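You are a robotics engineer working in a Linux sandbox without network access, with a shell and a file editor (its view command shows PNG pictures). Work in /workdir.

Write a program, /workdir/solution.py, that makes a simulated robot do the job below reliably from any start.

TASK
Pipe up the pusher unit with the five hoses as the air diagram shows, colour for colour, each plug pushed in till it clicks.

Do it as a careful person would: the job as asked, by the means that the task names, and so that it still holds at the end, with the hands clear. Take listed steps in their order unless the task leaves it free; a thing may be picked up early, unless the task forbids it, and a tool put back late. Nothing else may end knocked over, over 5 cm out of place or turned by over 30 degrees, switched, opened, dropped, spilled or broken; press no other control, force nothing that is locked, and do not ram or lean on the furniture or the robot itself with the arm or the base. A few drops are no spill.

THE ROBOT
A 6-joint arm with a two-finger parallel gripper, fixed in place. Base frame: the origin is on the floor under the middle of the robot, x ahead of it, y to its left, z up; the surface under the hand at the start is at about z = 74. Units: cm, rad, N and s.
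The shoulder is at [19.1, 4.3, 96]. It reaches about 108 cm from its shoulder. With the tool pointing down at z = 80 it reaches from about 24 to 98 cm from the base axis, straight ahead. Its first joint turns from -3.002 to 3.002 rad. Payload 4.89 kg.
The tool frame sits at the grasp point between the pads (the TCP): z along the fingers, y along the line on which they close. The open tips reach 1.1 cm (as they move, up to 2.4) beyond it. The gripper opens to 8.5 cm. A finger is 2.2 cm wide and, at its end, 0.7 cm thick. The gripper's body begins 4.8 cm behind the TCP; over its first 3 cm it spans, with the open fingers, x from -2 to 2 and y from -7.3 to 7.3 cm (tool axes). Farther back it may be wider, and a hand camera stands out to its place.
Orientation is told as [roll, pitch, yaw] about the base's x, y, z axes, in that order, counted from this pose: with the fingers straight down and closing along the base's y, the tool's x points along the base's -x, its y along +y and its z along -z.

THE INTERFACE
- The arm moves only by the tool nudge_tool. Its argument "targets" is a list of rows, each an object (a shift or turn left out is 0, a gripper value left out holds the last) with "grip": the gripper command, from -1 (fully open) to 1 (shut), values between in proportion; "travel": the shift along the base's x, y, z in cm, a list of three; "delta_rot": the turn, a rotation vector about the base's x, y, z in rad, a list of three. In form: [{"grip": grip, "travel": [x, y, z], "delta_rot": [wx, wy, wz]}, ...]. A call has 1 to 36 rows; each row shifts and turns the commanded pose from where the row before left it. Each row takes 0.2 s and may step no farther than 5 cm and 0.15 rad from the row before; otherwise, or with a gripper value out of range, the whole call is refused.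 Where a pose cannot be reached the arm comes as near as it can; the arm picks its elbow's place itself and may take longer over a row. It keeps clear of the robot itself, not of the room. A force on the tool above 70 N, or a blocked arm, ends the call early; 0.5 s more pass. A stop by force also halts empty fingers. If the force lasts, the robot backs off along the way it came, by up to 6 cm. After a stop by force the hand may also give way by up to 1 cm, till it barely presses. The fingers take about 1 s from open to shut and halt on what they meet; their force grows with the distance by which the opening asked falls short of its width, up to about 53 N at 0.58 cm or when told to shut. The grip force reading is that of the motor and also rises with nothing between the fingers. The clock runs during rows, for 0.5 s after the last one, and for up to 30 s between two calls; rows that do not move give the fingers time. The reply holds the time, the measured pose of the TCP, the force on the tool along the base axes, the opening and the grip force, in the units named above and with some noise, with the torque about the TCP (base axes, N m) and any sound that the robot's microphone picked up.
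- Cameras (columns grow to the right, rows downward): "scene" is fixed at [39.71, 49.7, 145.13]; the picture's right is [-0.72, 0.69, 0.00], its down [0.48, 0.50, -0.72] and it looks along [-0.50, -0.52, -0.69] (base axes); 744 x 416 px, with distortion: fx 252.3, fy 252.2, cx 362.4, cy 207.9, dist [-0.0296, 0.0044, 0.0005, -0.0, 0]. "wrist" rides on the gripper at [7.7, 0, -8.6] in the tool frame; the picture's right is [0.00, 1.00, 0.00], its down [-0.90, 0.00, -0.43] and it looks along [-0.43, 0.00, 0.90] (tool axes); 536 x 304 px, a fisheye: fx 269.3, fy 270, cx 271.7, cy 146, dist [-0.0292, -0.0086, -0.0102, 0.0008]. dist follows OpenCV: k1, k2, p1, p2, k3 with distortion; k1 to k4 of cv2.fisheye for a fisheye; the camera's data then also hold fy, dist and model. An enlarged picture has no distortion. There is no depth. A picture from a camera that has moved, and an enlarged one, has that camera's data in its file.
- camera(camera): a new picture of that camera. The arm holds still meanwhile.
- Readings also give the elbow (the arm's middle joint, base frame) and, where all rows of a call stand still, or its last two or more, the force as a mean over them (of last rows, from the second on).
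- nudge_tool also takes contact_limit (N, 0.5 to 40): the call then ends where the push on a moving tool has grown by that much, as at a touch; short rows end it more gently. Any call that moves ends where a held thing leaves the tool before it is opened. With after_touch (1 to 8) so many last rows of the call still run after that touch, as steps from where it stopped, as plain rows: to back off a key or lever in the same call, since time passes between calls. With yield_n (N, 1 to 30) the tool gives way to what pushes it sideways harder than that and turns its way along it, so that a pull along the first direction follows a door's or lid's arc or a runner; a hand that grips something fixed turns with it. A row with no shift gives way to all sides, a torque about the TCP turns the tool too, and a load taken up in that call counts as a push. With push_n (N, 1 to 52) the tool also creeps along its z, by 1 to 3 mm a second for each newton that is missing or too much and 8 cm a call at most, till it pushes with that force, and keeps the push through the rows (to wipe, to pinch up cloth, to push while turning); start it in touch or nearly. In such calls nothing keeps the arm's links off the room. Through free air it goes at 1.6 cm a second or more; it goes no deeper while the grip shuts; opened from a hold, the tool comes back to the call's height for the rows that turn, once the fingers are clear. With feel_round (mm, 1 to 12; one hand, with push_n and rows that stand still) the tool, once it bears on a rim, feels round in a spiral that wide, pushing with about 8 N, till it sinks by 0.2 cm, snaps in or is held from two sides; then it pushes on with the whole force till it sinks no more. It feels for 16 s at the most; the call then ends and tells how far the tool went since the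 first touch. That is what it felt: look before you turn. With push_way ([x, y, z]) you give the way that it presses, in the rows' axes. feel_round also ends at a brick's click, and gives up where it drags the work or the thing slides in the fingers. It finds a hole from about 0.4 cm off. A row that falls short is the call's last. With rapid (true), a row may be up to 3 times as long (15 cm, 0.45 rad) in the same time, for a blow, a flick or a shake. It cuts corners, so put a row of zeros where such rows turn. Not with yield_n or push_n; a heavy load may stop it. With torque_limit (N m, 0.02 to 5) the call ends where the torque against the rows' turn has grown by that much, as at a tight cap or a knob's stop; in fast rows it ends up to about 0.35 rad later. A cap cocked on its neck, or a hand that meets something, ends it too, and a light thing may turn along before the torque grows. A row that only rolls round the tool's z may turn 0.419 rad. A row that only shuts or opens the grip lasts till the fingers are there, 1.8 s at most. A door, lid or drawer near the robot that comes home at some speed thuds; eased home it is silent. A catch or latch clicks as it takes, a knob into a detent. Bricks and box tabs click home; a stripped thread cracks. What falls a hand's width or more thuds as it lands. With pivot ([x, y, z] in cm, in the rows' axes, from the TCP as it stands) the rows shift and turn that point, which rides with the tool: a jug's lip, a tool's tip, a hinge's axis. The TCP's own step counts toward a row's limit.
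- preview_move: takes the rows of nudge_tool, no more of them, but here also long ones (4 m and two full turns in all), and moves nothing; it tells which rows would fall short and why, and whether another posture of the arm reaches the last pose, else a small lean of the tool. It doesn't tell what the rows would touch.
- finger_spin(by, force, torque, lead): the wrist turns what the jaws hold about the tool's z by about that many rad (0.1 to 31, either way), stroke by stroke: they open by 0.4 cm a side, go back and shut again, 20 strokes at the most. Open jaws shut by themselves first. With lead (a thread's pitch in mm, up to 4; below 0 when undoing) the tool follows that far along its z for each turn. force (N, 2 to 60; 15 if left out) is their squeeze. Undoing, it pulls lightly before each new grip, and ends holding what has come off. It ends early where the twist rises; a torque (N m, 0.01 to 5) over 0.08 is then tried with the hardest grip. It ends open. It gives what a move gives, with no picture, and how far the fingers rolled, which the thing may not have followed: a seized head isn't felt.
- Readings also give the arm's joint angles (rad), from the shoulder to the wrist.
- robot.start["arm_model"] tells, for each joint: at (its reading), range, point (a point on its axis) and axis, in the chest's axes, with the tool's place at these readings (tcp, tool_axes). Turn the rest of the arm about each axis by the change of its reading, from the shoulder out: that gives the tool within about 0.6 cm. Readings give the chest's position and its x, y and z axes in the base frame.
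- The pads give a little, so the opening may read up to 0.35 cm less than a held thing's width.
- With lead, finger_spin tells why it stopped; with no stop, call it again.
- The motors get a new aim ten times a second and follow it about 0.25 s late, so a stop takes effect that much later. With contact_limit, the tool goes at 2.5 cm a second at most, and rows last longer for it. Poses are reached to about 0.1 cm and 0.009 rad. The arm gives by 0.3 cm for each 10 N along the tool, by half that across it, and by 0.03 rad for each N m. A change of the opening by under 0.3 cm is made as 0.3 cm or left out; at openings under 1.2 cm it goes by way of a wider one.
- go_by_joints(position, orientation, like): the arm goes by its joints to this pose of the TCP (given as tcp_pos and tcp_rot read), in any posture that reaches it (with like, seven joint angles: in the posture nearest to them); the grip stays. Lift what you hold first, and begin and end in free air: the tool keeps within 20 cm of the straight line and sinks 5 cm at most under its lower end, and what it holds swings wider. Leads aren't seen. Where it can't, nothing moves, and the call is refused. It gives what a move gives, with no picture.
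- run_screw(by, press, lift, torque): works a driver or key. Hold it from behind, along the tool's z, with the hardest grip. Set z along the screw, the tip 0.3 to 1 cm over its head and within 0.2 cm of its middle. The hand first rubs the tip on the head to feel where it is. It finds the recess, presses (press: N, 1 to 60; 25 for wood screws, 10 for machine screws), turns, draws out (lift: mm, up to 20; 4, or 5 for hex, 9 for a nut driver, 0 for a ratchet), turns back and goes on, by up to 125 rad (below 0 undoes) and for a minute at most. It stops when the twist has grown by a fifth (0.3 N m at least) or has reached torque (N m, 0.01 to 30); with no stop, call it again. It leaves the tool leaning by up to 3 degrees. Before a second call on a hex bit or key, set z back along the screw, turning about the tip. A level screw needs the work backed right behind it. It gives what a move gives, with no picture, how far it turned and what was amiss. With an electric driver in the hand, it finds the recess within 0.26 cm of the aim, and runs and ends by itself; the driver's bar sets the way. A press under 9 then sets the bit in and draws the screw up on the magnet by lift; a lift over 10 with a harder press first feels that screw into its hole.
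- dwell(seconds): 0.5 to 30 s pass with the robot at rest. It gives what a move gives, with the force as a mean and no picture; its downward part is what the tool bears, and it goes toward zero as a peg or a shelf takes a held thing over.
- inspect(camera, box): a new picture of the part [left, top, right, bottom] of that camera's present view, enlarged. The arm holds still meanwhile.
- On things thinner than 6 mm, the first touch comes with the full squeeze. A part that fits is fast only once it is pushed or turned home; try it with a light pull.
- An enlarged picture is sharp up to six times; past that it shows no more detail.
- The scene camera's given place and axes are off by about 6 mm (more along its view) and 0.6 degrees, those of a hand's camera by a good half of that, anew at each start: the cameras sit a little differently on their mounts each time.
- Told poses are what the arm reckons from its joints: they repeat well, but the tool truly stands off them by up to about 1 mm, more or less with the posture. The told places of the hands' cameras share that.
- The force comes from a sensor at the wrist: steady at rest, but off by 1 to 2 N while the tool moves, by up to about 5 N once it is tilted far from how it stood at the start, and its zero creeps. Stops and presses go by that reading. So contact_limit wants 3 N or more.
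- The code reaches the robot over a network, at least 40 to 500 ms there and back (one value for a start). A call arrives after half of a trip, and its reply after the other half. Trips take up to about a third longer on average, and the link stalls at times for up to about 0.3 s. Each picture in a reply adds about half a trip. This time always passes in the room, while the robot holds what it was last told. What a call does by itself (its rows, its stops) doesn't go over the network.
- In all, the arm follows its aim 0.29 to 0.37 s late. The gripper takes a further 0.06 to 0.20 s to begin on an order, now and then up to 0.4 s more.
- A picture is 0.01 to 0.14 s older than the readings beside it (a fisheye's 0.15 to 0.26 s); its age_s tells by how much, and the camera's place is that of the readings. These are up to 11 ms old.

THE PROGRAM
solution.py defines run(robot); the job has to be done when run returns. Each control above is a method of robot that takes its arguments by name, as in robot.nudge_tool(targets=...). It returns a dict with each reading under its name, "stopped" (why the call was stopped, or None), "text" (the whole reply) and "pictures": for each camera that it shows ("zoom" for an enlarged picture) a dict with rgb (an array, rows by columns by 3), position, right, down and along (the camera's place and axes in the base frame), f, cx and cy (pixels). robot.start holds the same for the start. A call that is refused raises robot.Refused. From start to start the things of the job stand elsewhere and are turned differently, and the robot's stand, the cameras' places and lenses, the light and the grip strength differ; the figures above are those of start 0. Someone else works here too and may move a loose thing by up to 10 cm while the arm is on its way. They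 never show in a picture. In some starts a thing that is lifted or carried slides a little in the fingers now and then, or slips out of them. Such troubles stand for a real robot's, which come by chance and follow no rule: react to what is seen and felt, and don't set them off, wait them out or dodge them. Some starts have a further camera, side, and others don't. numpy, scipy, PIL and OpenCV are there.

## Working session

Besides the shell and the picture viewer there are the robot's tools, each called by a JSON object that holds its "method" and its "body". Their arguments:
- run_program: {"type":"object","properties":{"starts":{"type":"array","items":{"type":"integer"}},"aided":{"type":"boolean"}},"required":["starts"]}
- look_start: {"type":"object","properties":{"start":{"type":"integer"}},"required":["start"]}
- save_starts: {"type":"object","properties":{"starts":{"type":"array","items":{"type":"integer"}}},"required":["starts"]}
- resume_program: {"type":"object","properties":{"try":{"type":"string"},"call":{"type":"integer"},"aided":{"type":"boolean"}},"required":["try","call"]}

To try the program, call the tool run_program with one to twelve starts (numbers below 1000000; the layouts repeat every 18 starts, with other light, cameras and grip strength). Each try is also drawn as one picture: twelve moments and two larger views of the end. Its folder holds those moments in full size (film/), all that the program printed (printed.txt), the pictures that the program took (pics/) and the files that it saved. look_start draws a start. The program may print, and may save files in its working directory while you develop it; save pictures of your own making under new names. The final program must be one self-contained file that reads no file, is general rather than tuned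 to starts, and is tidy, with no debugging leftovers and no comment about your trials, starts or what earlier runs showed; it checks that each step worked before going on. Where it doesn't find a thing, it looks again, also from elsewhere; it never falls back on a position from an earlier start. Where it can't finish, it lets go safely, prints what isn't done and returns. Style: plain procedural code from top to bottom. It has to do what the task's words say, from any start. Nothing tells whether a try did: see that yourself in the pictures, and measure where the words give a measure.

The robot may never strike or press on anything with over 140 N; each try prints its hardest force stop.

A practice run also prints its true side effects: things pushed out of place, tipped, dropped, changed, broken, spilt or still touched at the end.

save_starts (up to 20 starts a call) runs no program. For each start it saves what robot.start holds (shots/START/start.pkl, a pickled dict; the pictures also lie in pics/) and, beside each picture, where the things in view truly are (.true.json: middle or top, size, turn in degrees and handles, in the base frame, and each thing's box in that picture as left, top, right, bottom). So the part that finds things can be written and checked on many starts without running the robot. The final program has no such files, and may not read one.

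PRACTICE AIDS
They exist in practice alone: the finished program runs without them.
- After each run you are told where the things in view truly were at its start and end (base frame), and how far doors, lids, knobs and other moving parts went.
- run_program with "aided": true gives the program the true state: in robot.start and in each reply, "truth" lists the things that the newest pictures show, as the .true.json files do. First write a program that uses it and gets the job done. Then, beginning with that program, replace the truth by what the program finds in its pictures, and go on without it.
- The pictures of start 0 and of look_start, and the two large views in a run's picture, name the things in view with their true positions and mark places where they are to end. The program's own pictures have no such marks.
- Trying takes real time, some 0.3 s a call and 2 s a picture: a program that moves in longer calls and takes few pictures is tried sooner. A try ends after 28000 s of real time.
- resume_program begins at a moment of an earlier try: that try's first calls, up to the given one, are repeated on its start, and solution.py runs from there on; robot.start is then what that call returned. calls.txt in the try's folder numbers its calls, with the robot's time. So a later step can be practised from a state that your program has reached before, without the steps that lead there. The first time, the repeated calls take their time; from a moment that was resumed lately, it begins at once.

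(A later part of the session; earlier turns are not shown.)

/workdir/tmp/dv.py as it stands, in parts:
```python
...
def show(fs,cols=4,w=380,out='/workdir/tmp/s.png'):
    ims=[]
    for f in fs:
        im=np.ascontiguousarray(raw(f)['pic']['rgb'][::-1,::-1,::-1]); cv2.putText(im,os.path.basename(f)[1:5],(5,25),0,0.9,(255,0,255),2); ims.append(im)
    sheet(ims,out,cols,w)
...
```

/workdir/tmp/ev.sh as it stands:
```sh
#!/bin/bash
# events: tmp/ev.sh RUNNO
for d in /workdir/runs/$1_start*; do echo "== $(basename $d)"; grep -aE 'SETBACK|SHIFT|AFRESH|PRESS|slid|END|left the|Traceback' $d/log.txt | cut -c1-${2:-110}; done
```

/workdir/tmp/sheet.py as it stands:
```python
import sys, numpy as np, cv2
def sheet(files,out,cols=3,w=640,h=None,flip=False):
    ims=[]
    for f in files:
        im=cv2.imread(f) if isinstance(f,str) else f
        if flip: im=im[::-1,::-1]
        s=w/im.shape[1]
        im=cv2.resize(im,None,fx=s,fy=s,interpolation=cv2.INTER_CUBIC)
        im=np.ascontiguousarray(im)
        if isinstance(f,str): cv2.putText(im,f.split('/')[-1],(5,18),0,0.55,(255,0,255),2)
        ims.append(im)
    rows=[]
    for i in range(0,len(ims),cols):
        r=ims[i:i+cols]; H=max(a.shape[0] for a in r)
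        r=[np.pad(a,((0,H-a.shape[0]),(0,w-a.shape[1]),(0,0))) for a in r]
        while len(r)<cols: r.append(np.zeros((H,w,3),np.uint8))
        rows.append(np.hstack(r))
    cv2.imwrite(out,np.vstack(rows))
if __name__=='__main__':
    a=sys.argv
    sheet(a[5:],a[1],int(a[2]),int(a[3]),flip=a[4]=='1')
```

```bash
cd /workdir; cat src/e_main.py
```

```text
# ---------------------------------------------------------------- the job

def nearest_view(views, point):
    return min(views, key=lambda view: abs(view["position"][1] - point[1]))


def choose_first_plug(views, colours):
    """Of the loose hoses, the plug that is best to begin with.

    It lies in the clear, its hose is on top and near the unit, and its loop will not cover other hoses.
    """
    plugs = [plug for colour in colours for plug in loose_plugs(views, colour)[:3]]
    for plug in plugs:
        plug["course"], plug["shown"] = trace_tube(views, plug["colour"], plug["pose"], TUBE_LENGTH - 1)
    plugs = [plug for plug in plugs if plug["shown"].mean() > 0.5 or plug["score"] > 0.7]
    choices = []
    for plug in plugs:
        colour, pose, course = plug["colour"], plug["pose"], plug["course"]
        view, ports = nearest_view(views, pose), ports_of(colour)
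        hand = next(plug_grasps(pose * [1, 1, 1, 1, 0, 1]), None)
        others = [other for other in plugs if other["colour"] != colour and other["score"] > 0.5]
        covered = np.any(~plug["shown"][2:] & ~under_loops(course[2:], 1.0))
        shaded = sum(2.0 * under_loop(other["pose"], ports, 1.5) + 0.4 * under_loop(other["course"], ports).any()
                     for other in others)
        backward = max((pose[1] - PORT_Y[ports[int(np.sin(pose[5]) < 0)]]) * np.sin(pose[5]), 0)
        cost = (8 * clutter(view, pose) + 20 * overlaid(view, colour, pose) + 1.5 * covered + shaded + 0.03 * backward
                + 20 * max(0.7 - plug["score"], 0) + (10 if hand is None else 8 * hand[3] ** 2)
                - 0.12 * course[:, 0].mean() + 3 * failures_at(pose))
        log("  option", colour, pose.round(2), round(plug["score"], 2), "shown", round(plug["shown"].mean(), 2), covered, shaded, round(cost, 2))  # DEV
        choices.append((cost, plug))
    return cheapest(choices) if choices else None


def find_first_plug(colours):
    """A plug of one of these loose hoses, its port, and the side toward which it points on its way there."""
    for spots in (((-19, 34), (-19, 0), (-19, -34)), ((-27, -52), (-30, -17), (-12, 0), (-30, 17), (-27, 52))):
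        views = survey(spots)
        if state["edge"] is None:
            state["edge"] = find_edge(views)
            log("edge", compose(invert(state["frame"]), state["edge"]))  # DEV
        plug = choose_first_plug(views, colours)
        if plug:
            side = 1 if np.sin(plug["pose"][5]) > 0 else -1
            return plug, ports_of(plug["colour"])[side < 0], side
    raise Setback("no plug was found of these hoses: " + ", ".join(colours))


def find_free_end(colour):
    """The loose plug of a hose that is home at one end, its port, and the side on which that lies.

    Where the plug is hidden, it gives the end of the tube that shows, with a score of 0.
    """
    left, right = ports_of(colour)
    side, port, anchor = (1, left, right) if right in state["home"] else (-1, right, left)
    views = []
    for x, y in ((-19, 14 * side), (-19, -14 * side), (-30, 4 * side)):
        views += survey([(x, PORT_Y[anchor] + y)])
        course, shown = trace_tube(views, colour, seated_pose(anchor), TUBE_LENGTH + 4)
        choices = []
        for plug in loose_plugs(views, colour):
            pose = plug["pose"]
            gaps = np.linalg.norm(course[-16:, :2] - pose[:2], axis=1)
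            if gaps.min() < 2 and np.cos(pose[5] - course[gaps.argmin() - 16, 5]) > 0:  # seen back to front
                pose[4:] = -pose[4], pose[5] + np.pi
            if np.linalg.norm(pose[:2] - PORTS[anchor, :2]) < 41:
                choices.append((plug["score"] + 0.3 * (gaps.min() < 2) - 0.1 * failures_at(pose), plug))
        log("  free end", [(p["pose"][[0, 1, 4, 5]].round(1).tolist(), round(c, 2)) for c, p in choices], "trace", course[-3, :2].round(1), round(shown.mean(), 2), [t[:3] for t in true_plugs(colour)])  # DEV
        merit, plug = max(choices, key=lambda choice: choice[0], default=(0, None))
        if merit > 0.65:
            return dict(plug, course=course), port, side
    last = max((k for k in range(16, int(2 * TUBE_LENGTH) - 3) if shown[k - 5:k + 1].all()), default=None)
    if last is None:
        raise Setback(f"the free end of the {colour} hose was not found")
    pose = compose(course[last], np.array([FERRULE[0][0], 0, 0, 0, 0, np.pi]))
    return {"colour": colour, "score": 0, "pose": pose, "course": course}, port, side


def fit_plug_or_shift_hose(plug, port, side):
    """Fit the plug; where it cannot be gripped, or gripping it has failed, shift its hose instead."""
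    colour, pose = plug["colour"], plug["pose"]
    anchor = next((other for other in ports_of(colour) if other in state["home"]), None)
    tries, hand = failures_at(pose), None
    state["failed"].append(pose[:2])
    log("NEXT", colour, "port", port, "side", side, "tries", tries)  # DEV
    if plug["score"] > 0 and not under_loops(pose) and tries % 3 < 2:
        pose, views = look_closely(plug)
        pose[5] = side * np.pi / 2 + wrap(pose[5] - side * np.pi / 2)
        log("close", colour, pose.round(2), "clutter", [round(float(clutter(view, pose)), 2) for view in views], [round(float(overlaid(view, colour, pose)), 2) for view in views], [t[:3] for t in true_plugs(colour)])  # DEV
        crowded = min(clutter(view, pose) for view in views) > 0.05
        if min(overlaid(view, colour, pose) for view in views) < 0.1 and not (crowded and tries % 3):
            hand = grasp_for(pose)
    if hand is not None:
        hold = pick_up(colour, pose, hand, views)
        loose_part = plug["course"] if anchor is None else plug["course"][len(plug["course"]) // 2:]
        carry(colour, port, hold, anchor, under_loops(loose_part, 1.0).any())
        plug_in(colour, port, hold)
        state["failed"].pop()
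    elif anchor is not None:
        shift_hose(colour, pose, swings(pose, anchor, side))
    elif tries:
        shift_hose(colour, pose, slides(pose, plug["course"]))


def next_colours():
    """The hoses to go on with: a begun one first, but one that gives trouble waits for the others."""
    ranks = {colour: (state["troubles"][colour] // 4, len(free_ports(colour))) for colour in COLOURS
             if free_ports(colour) and state["troubles"][colour] < MOST_TROUBLES}
    return [colour for colour in ranks if ranks[colour] == min(ranks.values())]


def work_on_a_hose(colours):
    """Try to get one more plug of these hoses home, and count it against them if that does not work."""
    begun, fitted = len(free_ports(colours[0])) == 1, len(state["home"])
    try:
        plug, port, side = find_free_end(colours[0]) if begun else find_first_plug(colours)
        colours = [plug["colour"]]
        fit_plug_or_shift_hose(plug, port, side)
    finally:
        if len(state["home"]) == fitted:
            state["troubles"].update(colours[:1] if begun else colours)


def doubtful_ports():
    """Look at every fitted plug; gives the ports whose plug does not show at its full depth."""
    doubtful = []
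    for ports in ((0, 1), (2, 3, 4), (5, 6), (7, 8), (9,)):
        target = PORTS[list(ports)].mean(0) - [1.5, 0, 0]
        travel_to(pose_to_see(target, 27, 0.25), 14, settle=2, opening=FULL_OPENING)
        view = zoom_view(target, 13)
        doubtful += [port for port in ports if port in state["home"] and not looks_seated(view, port)]
    return doubtful


def fit_all_hoses():
    """Work till all plugs are home and look so; gives the ports of which that is not sure."""
    doubtful, pressed = [], Counter()
    for _ in range(MOST_ATTEMPTS):
        try:
            follow_unit()
            if next_colours():
                work_on_a_hose(next_colours())
                continue
            doubtful = doubtful_ports()
            if all(pressed[port] >= 2 for port in doubtful):
                break
            for port in doubtful:
                log("PRESS", port)  # DEV
                pressed[port] += 1
                if not press_again(port):
                    del state["home"][port]
        except (Setback, state["robot"].Refused) as setback:
            log("SETBACK", setback)  # DEV
            print("Looking again:", setback)
            let_go()
    return [port for port in range(len(PORTS)) if port in doubtful or port not in state["home"]]


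def run(robot):
    robot = Spy(robot)  # DEV
    state.update(robot=robot, reading=robot.start, frame=np.zeros(6), mount=np.zeros(6), edge=None,
                 heard="", home={}, failed=[], troubles=Counter(), way_back=[])
    lens, to_hand = make_view(robot.start["pictures"]["wrist"], 40), invert(hand_pose())
    state["lens"] = dict(lens, position=place(to_hand, lens["position"]), axes=rotation(to_hand) @ lens["axes"])
    try:
        search_unit()
        state["portrait"] = view_of_unit()
        state["wiring"] = read_diagram()
    except (Setback, robot.Refused) as setback:
        print("Not done, no hose is fitted:", setback)
        return
    log("frame", state["frame"], state["mount"], state["wiring"])  # DEV
    missing = [f"{state['wiring'][port]} at {PORT_NAMES[port]}" for port in fit_all_hoses()]
    let_go()
    log("END", len(state["home"]), "setbacks", len(state["failed"]))  # DEV
    print("Not plugged in, or not seen to be: " + ", ".join(missing) if missing else "All five hoses are plugged in.")
```

```bash
cd /workdir; tmp/ev.sh 018 130
```

```text
== 018_start122
[90 134s] AFRESH [-7.124, 4.654, 0.74, 0.0, 0.0, -1.289] 0.51
[96 142s] slid? [0.063, -0.015, -1.825, 0.271, -0.017, -0.003] 1.0
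[156 224s] slid? [0.668, -0.023, -1.713, 0.012, -0.059, -0.006] 0.742
[196 276s] AFRESH [-21.834, 17.127, 0.74, 0.0, 0.0, 1.969] 0.404
[202 283s] slid? [0.133, 0.128, -1.744, -0.057, -0.008, 0.004] 0.938
[214 299s] slid? [0.697, -0.02, -1.842, 0.237, -0.089, 0.004] 0.923
[299 414s] AFRESH [-17.181, -32.094, 0.74, 0.0, 0.0, -1.661] 0.363
[527 715s] END 10 setbacks 0
== 018_start123
[89 152s] AFRESH [-14.434, 19.731, 0.74, 0.0, 0.0, 1.631] 0.499
[374 599s] AFRESH [-11.921, -33.189, 0.74, 0.0, 0.0, -1.437] 0.236
[464 737s] SHIFT green [-24.237, -13.329, 2.55, 0.0, 0.0, 0.003] to [-15.089, 1.54, 3.0, 0.0, 0.0, -0.993]
[529 842s] END 10 setbacks 1
== 018_start124
[184 263s] AFRESH [-7.357, -18.124, 0.74, 0.0, 0.0, -1.247] 0.559
[190 271s] slid? [0.53, 0.001, -1.757, 0.003, 0.026, -0.001] 0.594
[193 274s] slid? [0.585, 0.012, -1.681, 0.016, 0.101, -0.0] 0.869
[283 397s] AFRESH [-14.265, -32.817, 0.74, 0.0, 0.0, -1.456] 0.452
[346 485s] slid? [0.492, 0.083, -1.774, 0.203, -0.026, -0.003] 0.589
[508 697s] END 10 setbacks 0
== 018_start125
[87 159s] SETBACK the fingers do not get down beside the blue plug
[99 182s] SHIFT blue [-17.745, 12.772, 2.55, 0.0, 0.0, 1.568] to [-22.66, 17.578, 3.0, 0.0, 0.0, 1.233]
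[529 914s] END 10 setbacks 2
== 018_start126
[88 167s] SETBACK the fingers do not get down beside the red plug
[100 190s] SHIFT red [-8.054, -13.007, 2.55, 0.0, 0.0, -0.977] to [-20.913, -6.077, 3.0, 0.0, 0.0, -1.752]
[221 412s] SETBACK the fingers do not get down beside the yellow plug
[233 435s] SHIFT yellow [-16.705, -7.842, 2.55, 0.0, 0.0, -1.36] to [-20.549, -11.248, 3.0, 0.0, 0.0, -1.092]
[351 649s] SETBACK the fingers do not get down beside the blue plug
[363 673s] SHIFT blue [-18.479, 31.571, 2.55, 0.0, 0.0, -1.239] to [-22.418, 27.617, 3.0, 0.0, 0.0, -0.967]
[487 900s] slid? [0.766, -0.029, -1.833, 0.184, 0.014, 0.0] 0.8
[532 975s]    stopped: stopped in row 4: the held thing left the tool; the commanded pose is 
[532 977s] SETBACK the fingers do not hold the green plug
[643 1168s] END 10 setbacks 7
== 018_start127
[80 116s] SHIFT red [-12.213, 12.595, 2.55, 0.0, 0.0, -1.68] to [-17.252, 9.752, 3.0, 0.0, 0.0, -1.357]
[344 478s] AFRESH [-10.264, -22.983, 0.74, 0.0, 0.0, -1.468] 0.466
[390 536s] SHIFT green [-19.299, -0.493, 2.55, 0.0, 0.0, -1.12] to [-16.944, 1.439, 3.0, 0.0, 0.0, -1.279]
[409 571s] SHIFT green [-17.189, 0.906, 2.55, 0.0, 0.0, -1.28] to [-20.811, -2.593, 3.0, 0.0, 0.0, -1.012]
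[428 605s] SHIFT green [-21.112, -2.631, 2.55, 0.0, 0.0, -1.04] to [-23.095, -5.796, 3.0, 0.0, 0.0, -0.844]
[447 638s] SHIFT green [-23.279, -5.397, 2.55, 0.0, 0.0, -0.8] to [-19.701, -0.512, 3.0, 0.0, 0.0, -1.113]
[475 689s] SHIFT yellow [-16.874, -12.455, 2.55, 0.0, 0.0, 1.367] to [-20.969, -6.98, 3.0, 0.0, 0.0, 1.483]
[544 790s] SHIFT yellow [-16.239, -13.865, 2.55, 0.0, 0.0, -1.12] to [-18.043, -16.15, 3.0, 0.0, 0.0, -0.916]
[563 824s] SHIFT yellow [-20.936, -11.009, 2.55, 0.0, 0.0, -1.12] to [-17.633, -7.946, 3.0, 0.0, 0.0, -1.35]
[582 858s] SHIFT green [-21.602, -6.986, 2.55, 0.0, 0.0, -0.48] to [-18.315, -2.247, 3.0, 0.0, 0.0, -0.816]
[601 891s] SHIFT green [-12.281, -12.817, 2.55, 0.0, 0.0, -0.32] to [-11.675, -11.226, 3.0, 0.0, 0.0, -0.585]
[673 991s] SHIFT yellow [-11.165, -15.752, 2.55, 0.0, 0.0, -1.28] to [-14.226, -18.924, 3.0, 0.0, 0.0, -0.815]
[688 1018s] SHIFT yellow [-13.615, -15.714, 2.55, 0.0, 0.0, -1.377] to [-17.042, -22.594, 3.0, 0.0, 0.0, -0.671]
[707 1051s] SHIFT yellow [-27.526, -20.052, 2.55, 0.0, 0.0, -0.169] to [-20.561, -7.509, 3.0, 0.0, 0.0, -0.838]
[728 1087s] SHIFT yellow [-20.745, -10.541, 2.55, 0.0, 0.0, -1.04] to [-22.707, -13.118, 3.0, 0.0, 0.0, -0.876]
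[747 1121s] SHIFT yellow [-22.772, -12.985, 2.55, 0.0, 0.0, -0.8] to [-18.68, -8.39, 3.0, 0.0, 0.0, -1.11]
[766 1155s] SHIFT yellow [-19.348, -9.156, 2.55, 0.0, 0.0, -1.2] to [-24.535, -16.794, 3.0, 0.0, 0.0, -0.73]
[816 1227s]    stopped: stopped in row 1: the held thing left the tool; the commanded pose is 
[818 1231s] SETBACK the fingers do not hold the yellow plug
[830 1251s] SHIFT yellow [-14.018, -15.545, 2.55, 0.0, 0.0, -1.68] to [-16.775, -27.84, 3.0, 0.0, 0.0, -0.521]
[849 1284s] SHIFT yellow [-27.701, -24.118, 2.55, 0.0, 0.0, -0.022] to [-22.157, -9.309, 3.0, 0.0, 0.0, -0.767]
[864 1312s] SHIFT yellow [-21.91, -10.946, 2.55, 0.0, 0.0, -1.044] to [-17.705, -7.027, 3.0, 0.0, 0.0, -1.326]
[930 1402s] END 10 setbacks 21
== 018_start128
[86 139s] SETBACK the fingers do not hold the yellow plug
[98 159s] SHIFT yellow [-14.294, -19.881, 2.55, 0.0, 0.0, 1.568] to [-18.642, -14.434, 3.0, 0.0, 0.0, 1.059]
[213 337s] SETBACK the fingers do not get down beside the green plug
[225 358s] SHIFT green [-15.507, -2.904, 2.55, 0.0, 0.0, 0.466] to [-14.206, -4.952, 3.0, 0.0, 0.0, 0.696]
[241 387s] SHIFT green [-15.304, -2.479, 2.55, 0.0, 0.0, 0.402] to [-14.574, -3.825, 3.0, 0.0, 0.0, 0.552]
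[266 431s] SETBACK the fingers do not get down beside the green plug
[473 734s] SETBACK the fingers do not get down beside the red plug
[489 763s] SHIFT red [-17.46, -1.098, 2.55, 0.0, 0.0, 1.089] to [-12.055, -3.502, 3.0, 0.0, 0.0, 1.089]
[516 817s] SHIFT red [-16.747, -6.646, 2.55, 0.0, 0.0, 0.875] to [-11.926, -8.788, 3.0, 0.0, 0.0, 0.875]
[627 982s] SHIFT red [-8.49, -3.545, 2.55, 0.0, 0.0, -0.64] to [-7.376, -6.508, 3.0, 0.0, 0.0, 0.668]
[642 1011s] SHIFT red [-3.884, 6.401, 2.85, 0.3, 0.0, -1.848] to [-14.68, 2.306, 3.0, 0.0, 0.0, -0.733]
[657 1041s] SHIFT red [-7.005, 7.594, 2.55, 0.0, 0.0, -1.695] to [-15.495, 2.935, 3.0, 0.0, 0.0, -0.859]
[672 1070s] SHIFT red [-8.152, 7.79, 2.55, 0.0, 0.0, -1.618] to [-14.833, 4.23, 3.0, 0.0, 0.0, -0.991]
[688 1100s] SHIFT red [-8.388, 7.824, 2.55, 0.0, 0.0, -1.509] to [-14.874, 4.299, 3.0, 0.0, 0.0, -0.902]
[703 1129s] SHIFT red [-8.276, 7.804, 2.55, 0.0, 0.0, -1.582] to [-14.878, 4.236, 3.0, 0.0, 0.0, -0.963]
[718 1158s] SHIFT red [-8.557, 7.812, 2.55, 0.0, 0.0, -1.519] to [-14.804, 4.403, 3.0, 0.0, 0.0, -0.936]
[737 1194s] SHIFT red [-8.446, 6.34, 2.55, 0.0, 0.0, -1.52] to [-14.722, 2.267, 3.0, 0.0, 0.0, -0.821]
[752 1222s] SHIFT red [-9.291, 7.989, 2.55, 0.0, 0.0, -1.468] to [-15.063, 4.629, 3.0, 0.0, 0.0, -0.937]
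[767 1251s] SHIFT red [-10.283, 7.724, 2.55, 0.0, 0.0, -1.395] to [-14.862, 4.886, 3.0, 0.0, 0.0, -0.97]
[782 1279s] SHIFT red [-10.956, 7.931, 2.55, 0.0, 0.0, -1.253] to [-15.026, 5.328, 3.0, 0.0, 0.0, -0.885]
[797 1307s] SHIFT red [-11.308, 7.631, 2.55, 0.0, 0.0, -1.188] to [-14.823, 5.327, 3.0, 0.0, 0.0, -0.865]
[818 1342s] END 9 setbacks 22
== 018_start134
[177 245s] SHIFT yellow [-16.895, -21.002, 2.55, 0.0, 0.0, 1.437] to [-19.72, -17.709, 3.0, 0.0, 0.0, 1.171]
[203 290s] AFRESH [-19.956, -29.358, 0.74, 0.0, 0.0, -1.756] 0.435
[209 298s] slid? [1.175, -0.021, -1.786, 0.306, -0.025, 0.003] 0.917
[214 303s] slid? [0.819, -0.06, -1.732, 0.013, 0.017, -0.003] 0.943
[309 428s] SHIFT black [-15.525, 4.122, 2.55, 0.0, 0.0, 1.622] to [-19.749, 7.084, 3.0, 0.0, 0.0, 1.369]
[467 653s] SHIFT red [-7.745, 3.543, 2.55, 0.0, 0.0, -1.316] to [-19.063, 4.424, 3.0, 0.0, 0.0, -1.623]
[531 746s] SHIFT red [-24.745, -1.505, 2.55, 0.0, 0.0, -0.174] to [-15.665, 12.002, 3.0, 0.0, 0.0, -1.061]
[594 834s] END 10 setbacks 5
== 018_start135
[86 148s] AFRESH [-5.914, -1.205, 0.74, 0.0, 0.0, 1.101] 0.47
[184 300s] AFRESH [-17.028, -16.938, 0.74, 0.0, 0.0, -1.727] 0.627
[459 721s] SHIFT black [-6.505, 8.85, 2.55, 0.0, 0.0, 1.541] to [-15.394, 12.701, 3.0, 0.0, 0.0, 0.799]
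[523 825s] END 10 setbacks 1
== 018_start141
[91 130s] AFRESH [-14.431, 19.821, 0.74, 0.0, 0.0, 1.622] 0.532
[378 508s] AFRESH [-11.861, -33.122, 0.74, 0.0, 0.0, -1.416] 0.414
[468 620s] SHIFT green [-24.303, -13.241, 2.55, 0.0, 0.0, 0.002] to [-15.136, 1.595, 3.0, 0.0, 0.0, -0.99]
[541 719s] END 10 setbacks 1
== 018_start152
[177 277s] SETBACK the fingers do not get down beside the yellow plug
[189 298s] SHIFT yellow [-16.816, -21.609, 2.55, 0.0, 0.0, 1.414] to [-19.756, -18.383, 3.0, 0.0, 0.0, 1.153]
[215 347s] AFRESH [-20.0, -29.505, 0.74, 0.0, 0.0, -1.772] 0.131
[221 356s] slid? [0.474, -0.01, -1.752, -0.002, -0.002, -0.0] 0.158
[226 362s] slid? [0.815, 0.047, -1.837, -0.009, 0.0, -0.007] 1.0
[324 508s] SETBACK the fingers do not get down beside the black plug
[336 528s] SHIFT black [-15.61, 3.946, 2.55, 0.0, 0.0, 1.598] to [-19.807, 6.872, 3.0, 0.0, 0.0, 1.349]
[507 800s] SHIFT red [-7.504, 3.561, 2.55, 0.0, 0.0, -1.304] to [-18.966, 4.293, 3.0, 0.0, 0.0, -1.582]
[572 905s] SHIFT red [-24.35, -2.137, 2.55, 0.0, 0.0, 0.02] to [-15.067, 11.8, 3.0, 0.0, 0.0, -0.921]
[634 1003s] END 10 setbacks 8
== 018_start160
[190 276s] AFRESH [-7.385, -18.059, 0.74, 0.0, 0.0, -1.238] 0.554
[196 284s] slid? [0.479, -0.048, -1.837, 0.034, 0.106, -0.004] 0.967
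[199 288s] slid? [0.471, -0.035, -1.842, 0.032, 0.109, -0.004] 1.0
[287 410s] AFRESH [-14.252, -32.812, 0.74, 0.0, 0.0, -1.458] 0.485
[327 454s] slid? [0.133, -0.029, -1.759, 0.253, -0.076, -0.002] 0.78
[328 454s] SETBACK the yellow plug has slid too far in the fingers
[572 796s] END 10 setbacks 1
```

```bash
cd /workdir; cat src/c_plugs.py; cat src/dev_head.py; cat tmp/dv.py
```

```text
# ---------------------------------------------------------------- seeing plugs and hoses

def lathe(profile, sides):
    angles = (np.arange(sides) + 0.5) * 2 * np.pi / sides
    return np.array([(x, r * np.cos(a), r * np.sin(a)) for x, r in profile for a in angles])


def flat_points(xs, ys):
    return np.array([(x, y, 0.0) for x in xs for y in ys])


def plug_outline(colour, held=False):
    """The outline function of a plug of that colour: the visible rims of stem, body and ferrule."""
    parts = ((lathe(STEM, 16), "yellow"), (lathe(BODY, 8), colour), (lathe(FERRULE, 16), "yellow"))

    def outline(view, pose):
        eye = place(invert(pose), view["position"])
        hulls, rims = [], []
        for corners, _ in parts:
            pixels = project(view, place(pose, corners)).astype(np.float32)
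            order = cv2.convexHull(pixels, returnPoints=False).ravel()
            ring = np.r_[order, order[0]]
            lengths = np.r_[0, np.cumsum(np.linalg.norm(np.diff(pixels[ring], axis=0), axis=1))]
            stops = (np.arange(48) + 0.5) / 48 * lengths[-1]
            edge = np.searchsorted(lengths, stops) - 1
            share = ((stops - lengths[edge]) / np.diff(lengths)[edge])[:, None]
            along = pixels[ring[edge + 1]] - pixels[ring[edge]]
            normals = np.column_stack([along[:, 1], -along[:, 0]]) / np.linalg.norm(along, axis=1, keepdims=True)
            hulls.append(pixels[order])
            rims.append((corners[ring[edge]] * (1 - share) + corners[ring[edge + 1]] * share, normals))
        nearness = np.argsort(np.argsort([abs(eye[0] - x) for x in (1.7, -0.25, -1.95)]))
        result = []
        for k, (points, normals) in enumerate(rims):
            keep = np.ones(len(points), bool)
            pixels = project(view, place(pose, points))
            for other, hull in enumerate(hulls):
                if other != k and (nearness[other] < nearness[k] or colour == "yellow"):
                    keep &= [cv2.pointPolygonTest(hull, (float(u), float(v)), True) < -2 for u, v in pixels]
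            if k == 2 and (colour == "yellow" or eye[0] < FERRULE[0][0]):
                keep &= (points[:, 0] > FERRULE[0][0] + 0.03)
            if k == 1 and held:  # the fingers hide its sides, and a black body does not stand out from them
                keep &= np.abs(points @ rotation(np.r_[0, 0, 0, pose[3], 0, 0]).T)[:, 1] < 0.6
            if keep.any() and not (k == 1 and held and colour == "black"):
                result.append((parts[k][1], points[keep], normals[keep]))
        return result

    return outline


def blurred(view, colour, width):
    """The colour's shapes, cut out at half their strength and blurred by so many cm."""
    if (colour, width) not in view["maps"]:
        strength = view["maps"][colour]
        peak = cv2.dilate(strength, np.ones((2 * int(0.12 * view["px_per_cm"]) + 5,) * 2, np.uint8))
        shapes = np.clip((strength / np.maximum(peak, 0.7) - 0.4) / 0.3, 0, 1)
        view["maps"][colour, width] = cv2.GaussianBlur(shapes, (0, 0), width * view["px_per_cm"])
    return view["maps"][colour, width]


def plug_scores(views, colour, poses):
    """How well a plug of that colour at each pose matches the views, from 0 to about 1."""
    turns = Rotation.from_euler("xyz", poses[:, 3:]).as_matrix()

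    def mean(name, xs, ys):
        points = np.einsum("nij,pj->npi", turns, flat_points(xs, ys)) + poses[:, None, :3]
        return np.mean([sample(blurred(view, name, 0.09), project(view, points)).mean(1) for view in views], axis=0)

    sides = [mean(colour, (-1.25, -0.25, 0.75), (0.5 * side,)) for side in (-1, 1)]
    beside = [mean(colour, (-1.1, -0.25, 0.6), (1.15 * side,)) for side in (-1, 1)]
    middle = mean(colour, (-1.25, 0.75), (-0.5, 0, 0.5))
    body = np.maximum(0.7 * np.min(sides, axis=0) + 0.3 * middle - 0.4 * np.sum(beside, axis=0), 0)
    stem = (mean("yellow", (1.5, 1.8, 2.05), (0,)) - mean("yellow", (1.7, 2.1), (-0.65, 0.65))
            - 0.5 * mean("yellow", (2.8, 3.2), (0,)))
    ferrule = mean("yellow", (-1.85, -2.1), (-0.15, 0.15)) - mean("yellow", (-2.1,), (-0.85, 0.85))
    tube = mean(colour, (-2.8, -3.3), (0,)) - mean(colour, (2.8, 3.3), (0,))
    ends = 0.35 * np.maximum(stem, 0) + 0.35 * np.maximum(ferrule, 0)
    filled = np.mean([thick_places(view, colour, poses[:, :3] - 0.25 * turns[:, :, 0]) for view in views], axis=0)
    thick = np.clip((filled - 0.5) / 0.3, 0, 1)
    possible = (poses[:, 4] > -0.45) & (poses[:, 4] < np.where(bench_margin(poses) < 3, 1.25, 0.4))
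    return possible * thick * body * np.sqrt(np.maximum(ends + 0.3 * tube, 0)) * np.minimum(ends / 0.18, 1)


def polish(views, colour, pose, spread):
    """Climb to the best score near the pose; gives the pose and its score."""
    scatter = np.random.default_rng(0).normal(size=(8, 150, 6))
    for k, offsets in enumerate(scatter):
        poses = np.vstack([pose, pose + offsets * spread * 0.75 ** k])
        scores = plug_scores(views, colour, poses)
        pose = poses[scores.argmax()]
    return pose, float(scores.max())


def thick_places(view, colour, points):
    """How much of a plug's width round each point has the colour."""
    return sample(blurred(view, colour, 0.4), project(view, points))


def turned_copies(points, pitches):
    angles = np.array([(0, pitch, yaw) for pitch in pitches for yaw in np.arange(-12, 12) * np.pi / 12])
    return np.hstack([np.repeat(points, len(angles), axis=0), np.tile(angles, (len(points), 1))])


def plugs_in(view, colour):
    """Loose plugs of that colour in a view from above, as (score, pose, camera's place)."""
    x, y = view["position"][:2]
    grid = level_grid((x - 18, -0.9), (y - 30, y + 30), PLUG_WIDTH / 2, 0.3).reshape(-1, 3)
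    thick = thick_places(view, colour, grid)
    best = np.argsort(-thick)[:2500]
    seeds = grid[best[thick[best] > 0.5]]
    if not len(seeds):
        return []
    poses = turned_copies(seeds, (0.0, 0.7))
    scores = plug_scores([view], colour, poses)
    found = []
    while scores.max() > 0.2 and len(found) < 4:
        pose, score = polish([view], colour, poses[scores.argmax()], [0.2, 0.2, 0, 0, 0.15, 0.15])
        scores[np.linalg.norm(poses[:, :2] - poses[scores.argmax(), :2], axis=1) < 4.2] = 0
        found.append((score, pose, view["position"]))
    return found


def survey(spots):
    """Views of the bench from above, centred on the given (x, y) places."""
    views = []
    for x, y in spots:
        target = np.array([x, y, 0.0])
        travel_to(pose_to_see(target, 54, 0.24, (0, 0.08, 0)), 16, settle=2, opening=FULL_OPENING)
        views.append(zoom_view(target, 43))
    return views


def find_edge(views):
    """The bench's front edge, where the picture steps most along a line, as a base pose with x inward."""
    xs, slopes = np.arange(-44, -20, 0.2), np.arange(-0.25, 0.251, 0.005)
    strength = np.zeros((len(slopes), len(xs)))
    for view in views:
        image = cv2.GaussianBlur(np.log(view["rgb"].astype(np.float32) + 10), (0, 0), 1.0)
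        ys = view["position"][1] + np.arange(-15, 15.1, 0.5)
        for k, slope in enumerate(slopes):
            points = np.stack(np.broadcast_arrays(xs[:, None] + slope * ys, ys, 0.0), axis=-1)
            inner, outer = (sample(image, project(view, points + [dx, 0, 0])) for dx in (0.25, -0.25))
            step = (inner - outer) * (np.minimum(inner, outer) > 2)
            strength[k] += np.linalg.norm(np.percentile(step, (30, 50, 70), axis=1).mean(0), axis=1) ** 0.5
    k, i = np.unravel_index(strength.argmax(), strength.shape)
    return compose(state["frame"], np.r_[xs[i], 0, 0, 0, 0, -np.arctan(slopes[k])])


def bench_margin(points):
    """How far inside the bench's front edge the points lie."""
    return place(compose(invert(state["edge"]), state["frame"]), points[..., :3])[..., 0]


def under_loop(points, ports, margin=0.0):
    """Whether each point lies within the loop of a hose between these two ports."""
    return ((points[..., 0] > LOOP_X - margin)
            & (points[..., 1] < PORT_Y[ports[0]] + margin) & (points[..., 1] > PORT_Y[ports[1]] - margin))


def under_loops(points, margin=0.0):
    loops = [under_loop(points, ports_of(colour), margin) for colour in COLOURS if not free_ports(colour)]
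    return np.any(loops, axis=0) if loops else np.zeros(points.shape[:-1], bool)


def seated_pose(port):
    return np.r_[PORTS[port] + [SEATED_X, 0, 0], 0, 0, 0]


def shows_seated_plug(plug):
    """Whether the line of sight to this plug meets one that is home."""
    sight = plug["pose"][:3] - plug["eye"]
    return any(np.linalg.norm(np.cross(seated_pose(port)[:3] - plug["eye"], sight)) < 2.5 * np.linalg.norm(sight)
               for port, colour in state["home"].items() if colour == plug["colour"])


def loose_plugs(views, colour):
    """The likeliest loose plugs of that colour in the views, best first."""
    plugs = []
    for score, pose, eye in sorted((plug for view in views for plug in plugs_in(view, colour)), key=lambda p: -p[0]):
        plug = {"colour": colour, "score": score, "pose": pose, "eye": eye}
        apart = all(np.linalg.norm(pose[:2] - other["pose"][:2]) > 4.2 for other in plugs)
        if score > 0.3 and apart and not shows_seated_plug(plug):
            plugs.append(plug)
    return plugs


def hose_cover(view, points, colours=COLOURS):
    """Whether each point looks covered by some hose or plug."""
    pixels = project(view, points)
    return np.any([sample(view["maps"][colour], pixels) > (0.95 if colour == "black" else 0.6)
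                   for colour in colours], axis=0)


def clutter(view, pose, room=(1.1, 1.85)):
    """The share of the fingers' room beside the pose that hoses take up, on the worse side."""
    level = np.r_[pose[:3], 0, pose[4:]]
    strips = [flat_points(np.arange(-1.6, 0.8, 0.2), side * np.linspace(*room, 6)) for side in (-1, 1)]
    return max(hose_cover(view, place(level, strip)).mean() for strip in strips)


def overlaid(view, colour, pose):
    """The share of a plug's body that other hoses lie across."""
    others = [other for other in COLOURS if other not in (colour, "black")]
    points = place(np.r_[pose[:3], 0, pose[4:]], flat_points(np.arange(-1.1, 0.7, 0.15), (-0.4, 0, 0.4)))
    hidden = sample(view["maps"][colour], project(view, points)) < 0.35
    return (hidden & hose_cover(view, points, others if colour == "black" else others + ["black"])).mean()


def trace_tube(views, colour, pose, length):
    """The tube's course behind a plug as seen from above: a level pose every half cm, and which of them show."""
    def strength(points):
        return np.max([sample(blurred(view, colour, 0.15), project(view, points[:, :3])) for view in views], axis=0)

    paths, scores = np.array([[np.r_[place(pose, [FERRULE[0][0], 0, 0]), 0, 0, pose[5]]]]), np.zeros(1)
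    for _ in range(int(2 * length)):
        bends = np.tile(np.linspace(-0.24, 0.24, 7), len(paths))
        paths = np.repeat(paths, 7, axis=0)
        ends = paths[:, -1].copy()
        ends[:, 5] += bends
        ends[:, :2] -= 0.5 * np.column_stack([np.cos(ends[:, 5]), np.sin(ends[:, 5])])
        ends[:, 2] += np.clip(TUBE_WIDTH / 2 - ends[:, 2], -0.12, 0.25)
        scores = np.repeat(scores, 7) + strength(ends) * (ends[:, 0] < -0.5) - 3 * bends ** 2
        order = np.argsort(-scores)
        distinct = np.unique(np.round(ends[order][:, [0, 1, 5]] / [0.15, 0.15, 0.15]), axis=0, return_index=True)[1]
        best = order[np.sort(distinct)[:1500]]
        paths, scores = np.concatenate([paths[best], ends[best, None]], axis=1), scores[best]
    return paths[0], strength(paths[0]) > 0.4


def locate_plug(views, plug):
    """A plug's pose from two close views, searched for along the ray on which it was first seen."""
    colour, rough = plug["colour"], plug["pose"][:3]
    ray = (rough - plug["eye"]) / (rough - plug["eye"])[2]
    grid = level_grid((-3, 3.1), (-3, 3.1), 0, 0.3).reshape(-1, 3)
    points = np.concatenate([rough + grid + ray * rise for rise in np.arange(-9, 5.1, 0.5)])
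    for port in state["home"]:
        points = points[np.linalg.norm(points - seated_pose(port)[:3], axis=1) > 2.4]
    thick = np.min([thick_places(view, colour, points) for view in views], axis=0)
    poses = turned_copies(points[np.argsort(-thick)[:400]], (-0.3, 0, 0.35, 0.7))
    poses = poses[np.abs(wrap(poses[:, 5] - plug["pose"][5])) < 0.8]
    scores = plug_scores(views, colour, poses)
    pose, score = best_fit(polish(views, colour, poses[k], [0.2, 0.2, 0.5, 0, 0.2, 0.15])
                           for k in np.argsort(-scores)[:12:4])
    log("  located", pose, score)  # DEV
    if score < 0.3:
        return None
    pose, share = fit_plug(views, colour, pose, [0.5, 0.5, 0.8, 0.2, 0.3, 0.2], (0.3, 0.15, 0.08, 0.05))
    log("  fitted", pose, share)  # DEV
    return pose if share > 0.35 and pose[2] < 4 else None


def fit_plug(views, colour, pose, spread, reaches, held=False):
    """The best outline fit over the rolls that the octagon can have."""
    return best_fit(fit_outline(views, plug_outline(colour, held), pose + [0, 0, 0, roll, 0, 0], spread, reaches)
                    for roll in (0, -0.26, 0.26))


def look_closely(plug):
    """Measure a plug from two sides; gives its pose and the views."""
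    target, views = plug["pose"][:3], []
    for side in (4.5, -4.5):
        travel_to(pose_to_see(target, 25, 0.22) + [0, side, 0, 0, 0, 0], 14, settle=2, opening=FULL_OPENING)
        views.append(zoom_view(target, 12))
    pose = locate_plug(views, plug)
    if pose is None:
        raise Setback(f"the {plug['colour']} plug is not where it was seen")
    return pose, views


def view_through_fingers(point, span):
    """An enlarged picture round a point of the hand, with its camera in the hand's frame."""
    view = zoom_view(place(hand_pose(), point), span)
    to_hand = invert(view["hand"])
    return dict(view, position=place(to_hand, view["position"]), axes=rotation(to_hand) @ view["axes"])


def held_plug(colour, expected):
    """Where the plug lies in the hand; if it is not where expected, a wider picture is searched."""
    views = [view_through_fingers(expected[:3] + [0.1, 0, 0], 5.2)]
    reaches = (0.3, 0.15, 0.08, 0.04)
    z_spread = 0.04 if colour == "black" else 0.15
    pose, share = fit_plug(views, colour, expected, [0.5, 0.1, z_spread, 0.2, 0.1, 0.01], reaches, held=True)
    if share < 0.6 or abs(pose[0] - expected[0]) > 0.2 or abs(pose[4] - expected[4]) > 0.08:
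        log("slid?", pose, share)  # DEV
        views = [view_through_fingers(expected[:3] + [0.1, 0, 0], 7.2)]
        starts = [expected + [x, 0, 0, 0, pitch, 0] for x in (0, -0.5, 0.5, -1, 1, 1.5) for pitch in (0, 0.3, -0.3)]
        pose, share = best_fit(fit_plug(views, colour, start, [0.5, 0.1, 0.2, 0.2, 0.15, 0.01], reaches, held=True)
                               for start in starts)
    log("held", pose, share, "expected", expected)  # DEV
    if share < 0.4:
        raise Setback(f"the {colour} plug does not lie properly in the fingers")
    return pose * [1, 1, 1, 0, 1, 1]


def looks_seated(view, port):
    """Whether the port's plug shows at its full depth."""
    def outline(*arguments):
        return plug_outline(state["home"][port], held=True)(*arguments)[1:]

    spread, reaches = [0.5, 0.05, 0.03, 0.2, 0.01, 0.05], (0.3, 0.15, 0.08, 0.05)
    pose, share = fit_outline([view], outline, seated_pose(port), spread, reaches)
    log("seated", port, pose - seated_pose(port), share)  # DEV
    return share > 0.5 and -0.2 < pose[0] - SEATED_X < 0.4

# ---- dev
import pickle, time as _time
LOG=open('log.txt','w')
def log(*a):
    print(f"[{state.get('calls',0)} {state['reading']['time']:.0f}s]",*[np.round(x,3).tolist() if isinstance(x,(np.ndarray,float)) else x for x in a],file=LOG,flush=True)
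class Spy:
    def __init__(s,r): s.r=r; s.start=r.start; s.Refused=r.Refused
    def __getattr__(s,n):
        def f(**k):
            o=getattr(s.r,n)(**k); state['calls']=state.get('calls',0)+1
            if o.get('truth'): state['truth']=o['truth']
            if o.get('pictures'):
                pickle.dump(dict(pic={a:b for a,b in list(o['pictures'].values())[0].items() if a!='rgb'},png=cv2.imencode('.png',list(o['pictures'].values())[0]['rgb'])[1],frame=state['frame'],mount=state['mount'],hand=hand_pose(),truth=o.get('truth'),args=k),open(f"v{state['calls']:04d}.pkl",'wb'))
            if o.get('stopped'): log('   stopped:',o['stopped'][:70])
            if o.get('heard'): log('   heard:',o['heard'])
            return o
        return f
def true_plugs(colour):
    out=[]
    for t in state.get('truth',[]):
        if t['name']==colour+' hose plug':
            out.append(np.r_[place(invert(state['frame']),t['centre']),t['tilt']-90,np.degrees(wrap(2*(np.radians(t['yaw']+90)-state['frame'][5]))/2)].round(2).tolist())
    return out
import sys,pickle,glob,os,cv2,numpy as np,types
sys.path.insert(0,'/workdir/tmp')
from sheet import sheet
np.set_printoptions(precision=3,suppress=True,linewidth=170)
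S=types.ModuleType('S')
exec(compile(''.join(open(f).read() for f in sorted(glob.glob('/workdir/src/[a-e]_*.py'))),'S','exec'),S.__dict__)
def raw(f):
    d=pickle.load(open(f,'rb')); d['pic']['rgb']=cv2.imdecode(d['png'],1); return d
def view(f,dist=25,frame=None,mount=None):
    d=raw(f); S.state.update(frame=d['frame'] if frame is None else frame,mount=d['mount'] if mount is None else mount)
    v=S.make_view(d['pic'],dist); v['hand']=d['hand']; v['truth']=d['truth']; return v
def files(run): return sorted(glob.glob(f'/workdir/runs/{run}/v*.pkl'))
def show(fs,cols=4,w=380,out='/workdir/tmp/s.png'):
    ims=[]
    for f in fs:
        im=np.ascontiguousarray(raw(f)['pic']['rgb'][::-1,::-1,::-1]); cv2.putText(im,os.path.basename(f)[1:5],(5,25),0,0.9,(255,0,255),2); ims.append(im)
    sheet(ims,out,cols,w)
if __name__=='__main__':
    run=sys.argv[1]; lo,hi=int(sys.argv[2]),int(sys.argv[3])
    show([f for f in files(run) if lo<=int(f[-8:-4])<=hi],int(sys.argv[4]) if len(sys.argv)>4 else 4,int(sys.argv[5]) if len(sys.argv)>5 else 380)
```

```bash
cd /workdir; awk -F'[][ ]' '$2>=440' runs/018_start128/log.txt | grep -av ' push ' | cut -c1-200 | head -90; ls runs/018_start128/v0[4-8]*.pkl | sed 's/.*v0//;s/.pkl//' | tr '\n' ' '
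```

```text
[448 694s]    heard: snap
[451 698s]    eased 1.39 [0.0, 0.6, -2.7]
[455 704s] unit [-0.05, 0.0, 0.0, 0.0, 0.0, 0.0] 0.991
[461 714s]   option red [-25.51, -14.74, 0.74, 0.0, 0.08, -2.21] 0.94 shown 0.98 False 0 8.83
[461 714s]   option red [-13.26, 15.9, 0.74, 0.0, 0.09, 1.45] 0.88 shown 0.98 False 0 17.07
[461 714s] NEXT red port 6 side -1 tries 0
[465 721s]   located [-25.447, -14.778, 1.068, 0.0, 0.09, -2.184] 0.93
[465 721s]   fitted [-25.435, -14.731, 0.869, -0.055, -0.028, -2.219] 0.983
[465 721s] close red [-25.43, -14.73, 0.87, -0.06, -0.03, -2.22] clutter [0.79, 0.79] [0.0, 0.0] []
[469 729s] third [-25.383, -14.753, 0.727, -0.099, 0.004, -2.214] 0.971
[472 731s]    stopped: stopped in row 5: the force on the tool changed by as much as was aske
[473 734s] grasp [-25.113, -14.393, 2.55, 0.0, 0.0, -2.214] short 1.486 expected [0.414, -0.009, -3.297, -0.099, 0.002, 0.003]
[473 734s] SETBACK the fingers do not get down beside the red plug
[477 742s] unit [0.0, 0.05, 0.0, 0.0, 0.0, 0.0] 0.991
[483 753s]   option red [-25.48, -14.74, 0.74, 0.0, 0.12, -2.21] 0.94 shown 0.98 False 0 11.62
[483 753s]   option red [-13.26, 15.92, 0.74, 0.0, 0.1, 1.45] 0.88 shown 0.98 False 0 17.07
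[483 753s] NEXT red port 6 side -1 tries 1
[487 760s]   located [-25.353, -14.726, 0.815, 0.0, 0.078, -2.176] 0.928
[487 760s]   fitted [-25.405, -14.722, 0.684, -0.026, 0.015, -2.212] 0.983
[487 760s] close red [-25.4, -14.72, 0.68, -0.03, 0.01, -2.21] clutter [0.73, 0.81] [0.0, 0.0] []
[489 763s] SHIFT red [-17.46, -1.098, 2.55, 0.0, 0.0, 1.089] to [-12.055, -3.502, 3.0, 0.0, 0.0, 1.089]
[494 775s]   short 0.006 width 0.58 16.7
[500 786s] unit [0.0, 0.05, 0.0, 0.0, 0.0, 0.0] 0.994
[506 797s]   option red [-24.86, -13.88, 0.74, 0.0, 0.21, -2.38] 0.96 shown 0.98 False 0 13.51
[506 797s]   option red [-6.6, 13.4, 0.74, 0.0, 0.15, 1.21] 0.89 shown 0.98 False 0 12.0
[506 797s] NEXT red port 4 side 1 tries 0
[508 802s] unit [0.0, 0.05, 0.0, 0.0, 0.0, 0.0] 0.991
[514 813s]   option red [-24.82, -13.85, 0.74, 0.0, 0.07, -2.35] 0.96 shown 1.0 False 0 13.21
[514 813s]   option red [-6.59, 13.38, 0.74, 0.0, 0.17, 1.21] 0.89 shown 0.98 False 0 15.0
[514 813s] NEXT red port 6 side -1 tries 2
[516 817s] SHIFT red [-16.747, -6.646, 2.55, 0.0, 0.0, 0.875] to [-11.926, -8.788, 3.0, 0.0, 0.0, 0.875]
[521 828s]   short 0.006 width 0.5 13.8
[527 839s] unit [0.0, 0.05, 0.0, 0.0, 0.0, 0.0] 0.99
[529 843s]   free end [([-25.3, -17.5, -0.1, -2.1], np.float64(0.84))] trace [-25.2, -18.5] 0.9 []
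[529 843s] NEXT green port 8 side -1 tries 4
[533 848s]   located [-25.273, -17.516, 1.109, 0.0, 0.184, -2.065] 0.91
[533 848s]   fitted [-25.168, -17.466, 0.752, 0.065, 0.036, -2.065] 0.98
[533 848s] close green [-25.17, -17.47, 0.75, 0.07, 0.04, -2.07] clutter [0.0, 0.0] [0.0, 0.0] []
[537 856s] third [-25.163, -17.481, 0.759, 0.189, 0.008, -2.075] 1.0
[540 860s] grasp [-24.945, -17.087, 2.55, 0.0, 0.0, -2.075] short -0.014 expected [0.502, -0.039, -1.795, 0.189, -0.003, -0.004]
[543 864s] held [0.557, -0.002, -1.779, 0.197, 0.002, -0.005] 1.0 expected [0.485, -0.0, -1.787, 0.0, 0.003, -0.0]
[548 872s] held [0.48, -0.016, -1.785, 0.19, -0.01, -0.008] 0.968 expected [0.557, -0.002, -1.779, 0.0, 0.002, -0.005]
[549 872s] port 8 [0.034, 0.015, 0.004]
[564 889s]    heard: snap
[567 893s]    eased 1.33 [-0.3, -0.4, -2.8]
[571 900s] unit [0.05, 0.0, 0.0, 0.0, 0.0, 0.0] 0.991
[577 911s]   option red [-19.0, -17.25, 0.74, 0.0, 0.19, -2.09] 0.95 shown 0.98 False 0 1.6
[577 911s]   option red [-4.69, 11.96, 0.74, 0.0, -0.33, 1.49] 0.74 shown 0.98 False 0 21.81
[577 911s] NEXT red port 6 side -1 tries 0
[581 917s]   located [-18.947, -17.333, 0.923, 0.0, 0.201, -2.078] 0.932
[581 917s]   fitted [-18.961, -17.332, 0.904, -0.027, 0.105, -2.108] 0.979
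[581 917s] close red [-18.96, -17.33, 0.9, -0.03, 0.1, -2.11] clutter [0.0, 0.0] [0.0, 0.0] []
[585 925s] third [-18.938, -17.346, 0.812, -0.01, 0.099, -2.113] 0.99
[588 929s] grasp [-18.799, -17.115, 2.648, 0.0, 0.099, -2.113] short 0.011 expected [0.418, -0.02, -1.812, -0.005, 0.003, 0.0]
[591 932s] held [0.407, -0.035, -1.754, -0.015, -0.0, 0.0] 0.985 expected [0.42, -0.0, -1.802, -0.0, 0.003, 0.0]
[598 944s] held [0.287, -0.006, -1.723, 0.009, -0.008, -0.005] 0.969 expected [0.407, -0.035, -1.754, -0.0, -0.0, 0.0]
[599 944s] port 6 [0.008, 0.023, -0.002]
[613 959s]    heard: snap
[615 962s]    eased 1.30 [-1.6, -0.2, -2.9]
[619 968s] unit [-0.05, 0.05, 0.0, 0.0, 0.0, 0.0] 0.987
[621 972s]   free end [] trace [12.5, 4.0] 0.51 []
[623 975s]   free end [] trace [10.3, 10.5] 0.61 []
[625 979s]   free end [] trace [-0.3, 16.3] 0.66 []
[625 979s] NEXT red port 4 side 1 tries 0
[627 982s] SHIFT red [-8.49, -3.545, 2.55, 0.0, 0.0, -0.64] to [-7.376, -6.508, 3.0, 0.0, 0.0, 0.668]
[632 993s]   short 0.046 width 0.58 12.0
[638 1005s] unit [0.0, 0.05, 0.0, 0.0, 0.0, 0.0] 0.989
[640 1008s]   free end [([-1.0, 12.1, 0.3, 1.1], np.float64(0.89))] trace [-0.9, 12.8] 0.9 []
[640 1008s] NEXT red port 4 side 1 tries 0
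[642 1011s] SHIFT red [-3.884, 6.401, 2.85, 0.3, 0.0, -1.848] to [-14.68, 2.306, 3.0, 0.0, 0.0, -0.733]
[647 1024s]   short -0.0 width 0.47 8.8
[653 1035s] unit [0.0, 0.05, 0.0, 0.0, 0.0, 0.0] 0.989
[655 1038s]   free end [([-5.7, 13.6, 0.4, 1.2], np.float64(1.04))] trace [-5.0, 14.7] 0.85 []
[655 1038s] NEXT red port 4 side 1 tries 1
[657 1041s] SHIFT red [-7.005, 7.594, 2.55, 0.0, 0.0, -1.695] to [-15.495, 2.935, 3.0, 0.0, 0.0, -0.859]
[662 1054s]   short -0.014 width 0.47 7.3
[668 1064s] unit [0.0, 0.0, 0.0, 0.0, 0.0, 0.0] 0.992
[670 1067s]   free end [([-7.7, 13.9, 0.4, 1.4], np.float64(0.93))] trace [-7.1, 15.0] 0.87 []
[670 1067s] NEXT red port 4 side 1 tries 2
[672 1070s] SHIFT red [-8.152, 7.79, 2.55, 0.0, 0.0, -1.618] to [-14.833, 4.23, 3.0, 0.0, 0.0, -0.991]
[678 1084s]   short 0.016 width 0.47 8.9
[684 1094s] unit [0.0, 0.0, 0.0, 0.0, 0.0, 0.0] 0.994
[686 1097s]   free end [([-8.1, 14.0, 0.4, 1.4], np.float64(0.85))] trace [-8.1, 15.5] 0.84 []
[686 1097s] NEXT red port 4 side 1 tries 3
[688 1100s] SHIFT red [-8.388, 7.824, 2.55, 0.0, 0.0, -1.509] to [-14.874, 4.299, 3.0, 0.0, 0.0, -0.902]
[693 1113s]   short 0.016 width 0.47 12.5
[699 1123s] unit [0.0, 0.05, 0.0, 0.0, 0.0, 0.0] 0.992
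[701 1126s]   free end [([-7.9, 13.9, 0.4, 1.4], np.float64(0.75))] trace [-8.0, 15.5] 0.85 []
[701 1126s] NEXT red port 4 side 1 tries 4
[703 1129s] SHIFT red [-8.276, 7.804, 2.55, 0.0, 0.0, -1.582] to [-14.878, 4.236, 3.0, 0.0, 0.0, -0.963]
409 411 413 415 419 425 430 431 455 457 459 461 463 465 469 477 479 481 483 485 487 489 500 502 504 506 508 510 512 514 516 527 529 531 533 537 543 548 549 571 573 575 577 579 581 585 591 598 599 619 621 623 625 627 638 640 642 653 655 657 668 670 672 684 686 688 699 701 703 714 716 718 729 731 733 735 737 748 750 752 763 765 767 778 780 782 793 795 797 808 810 812 814 816 818 
```

```bash
cd /workdir; python - <<'E'
import sys; sys.path.insert(0,'tmp')
from dv import *
fs=[f'runs/018_start128/v{k:04d}.pkl' for k in (459,573,575,621,623,640,655,670,701,795)]
show(fs,2,640)
E
```

```text
(no output)
```

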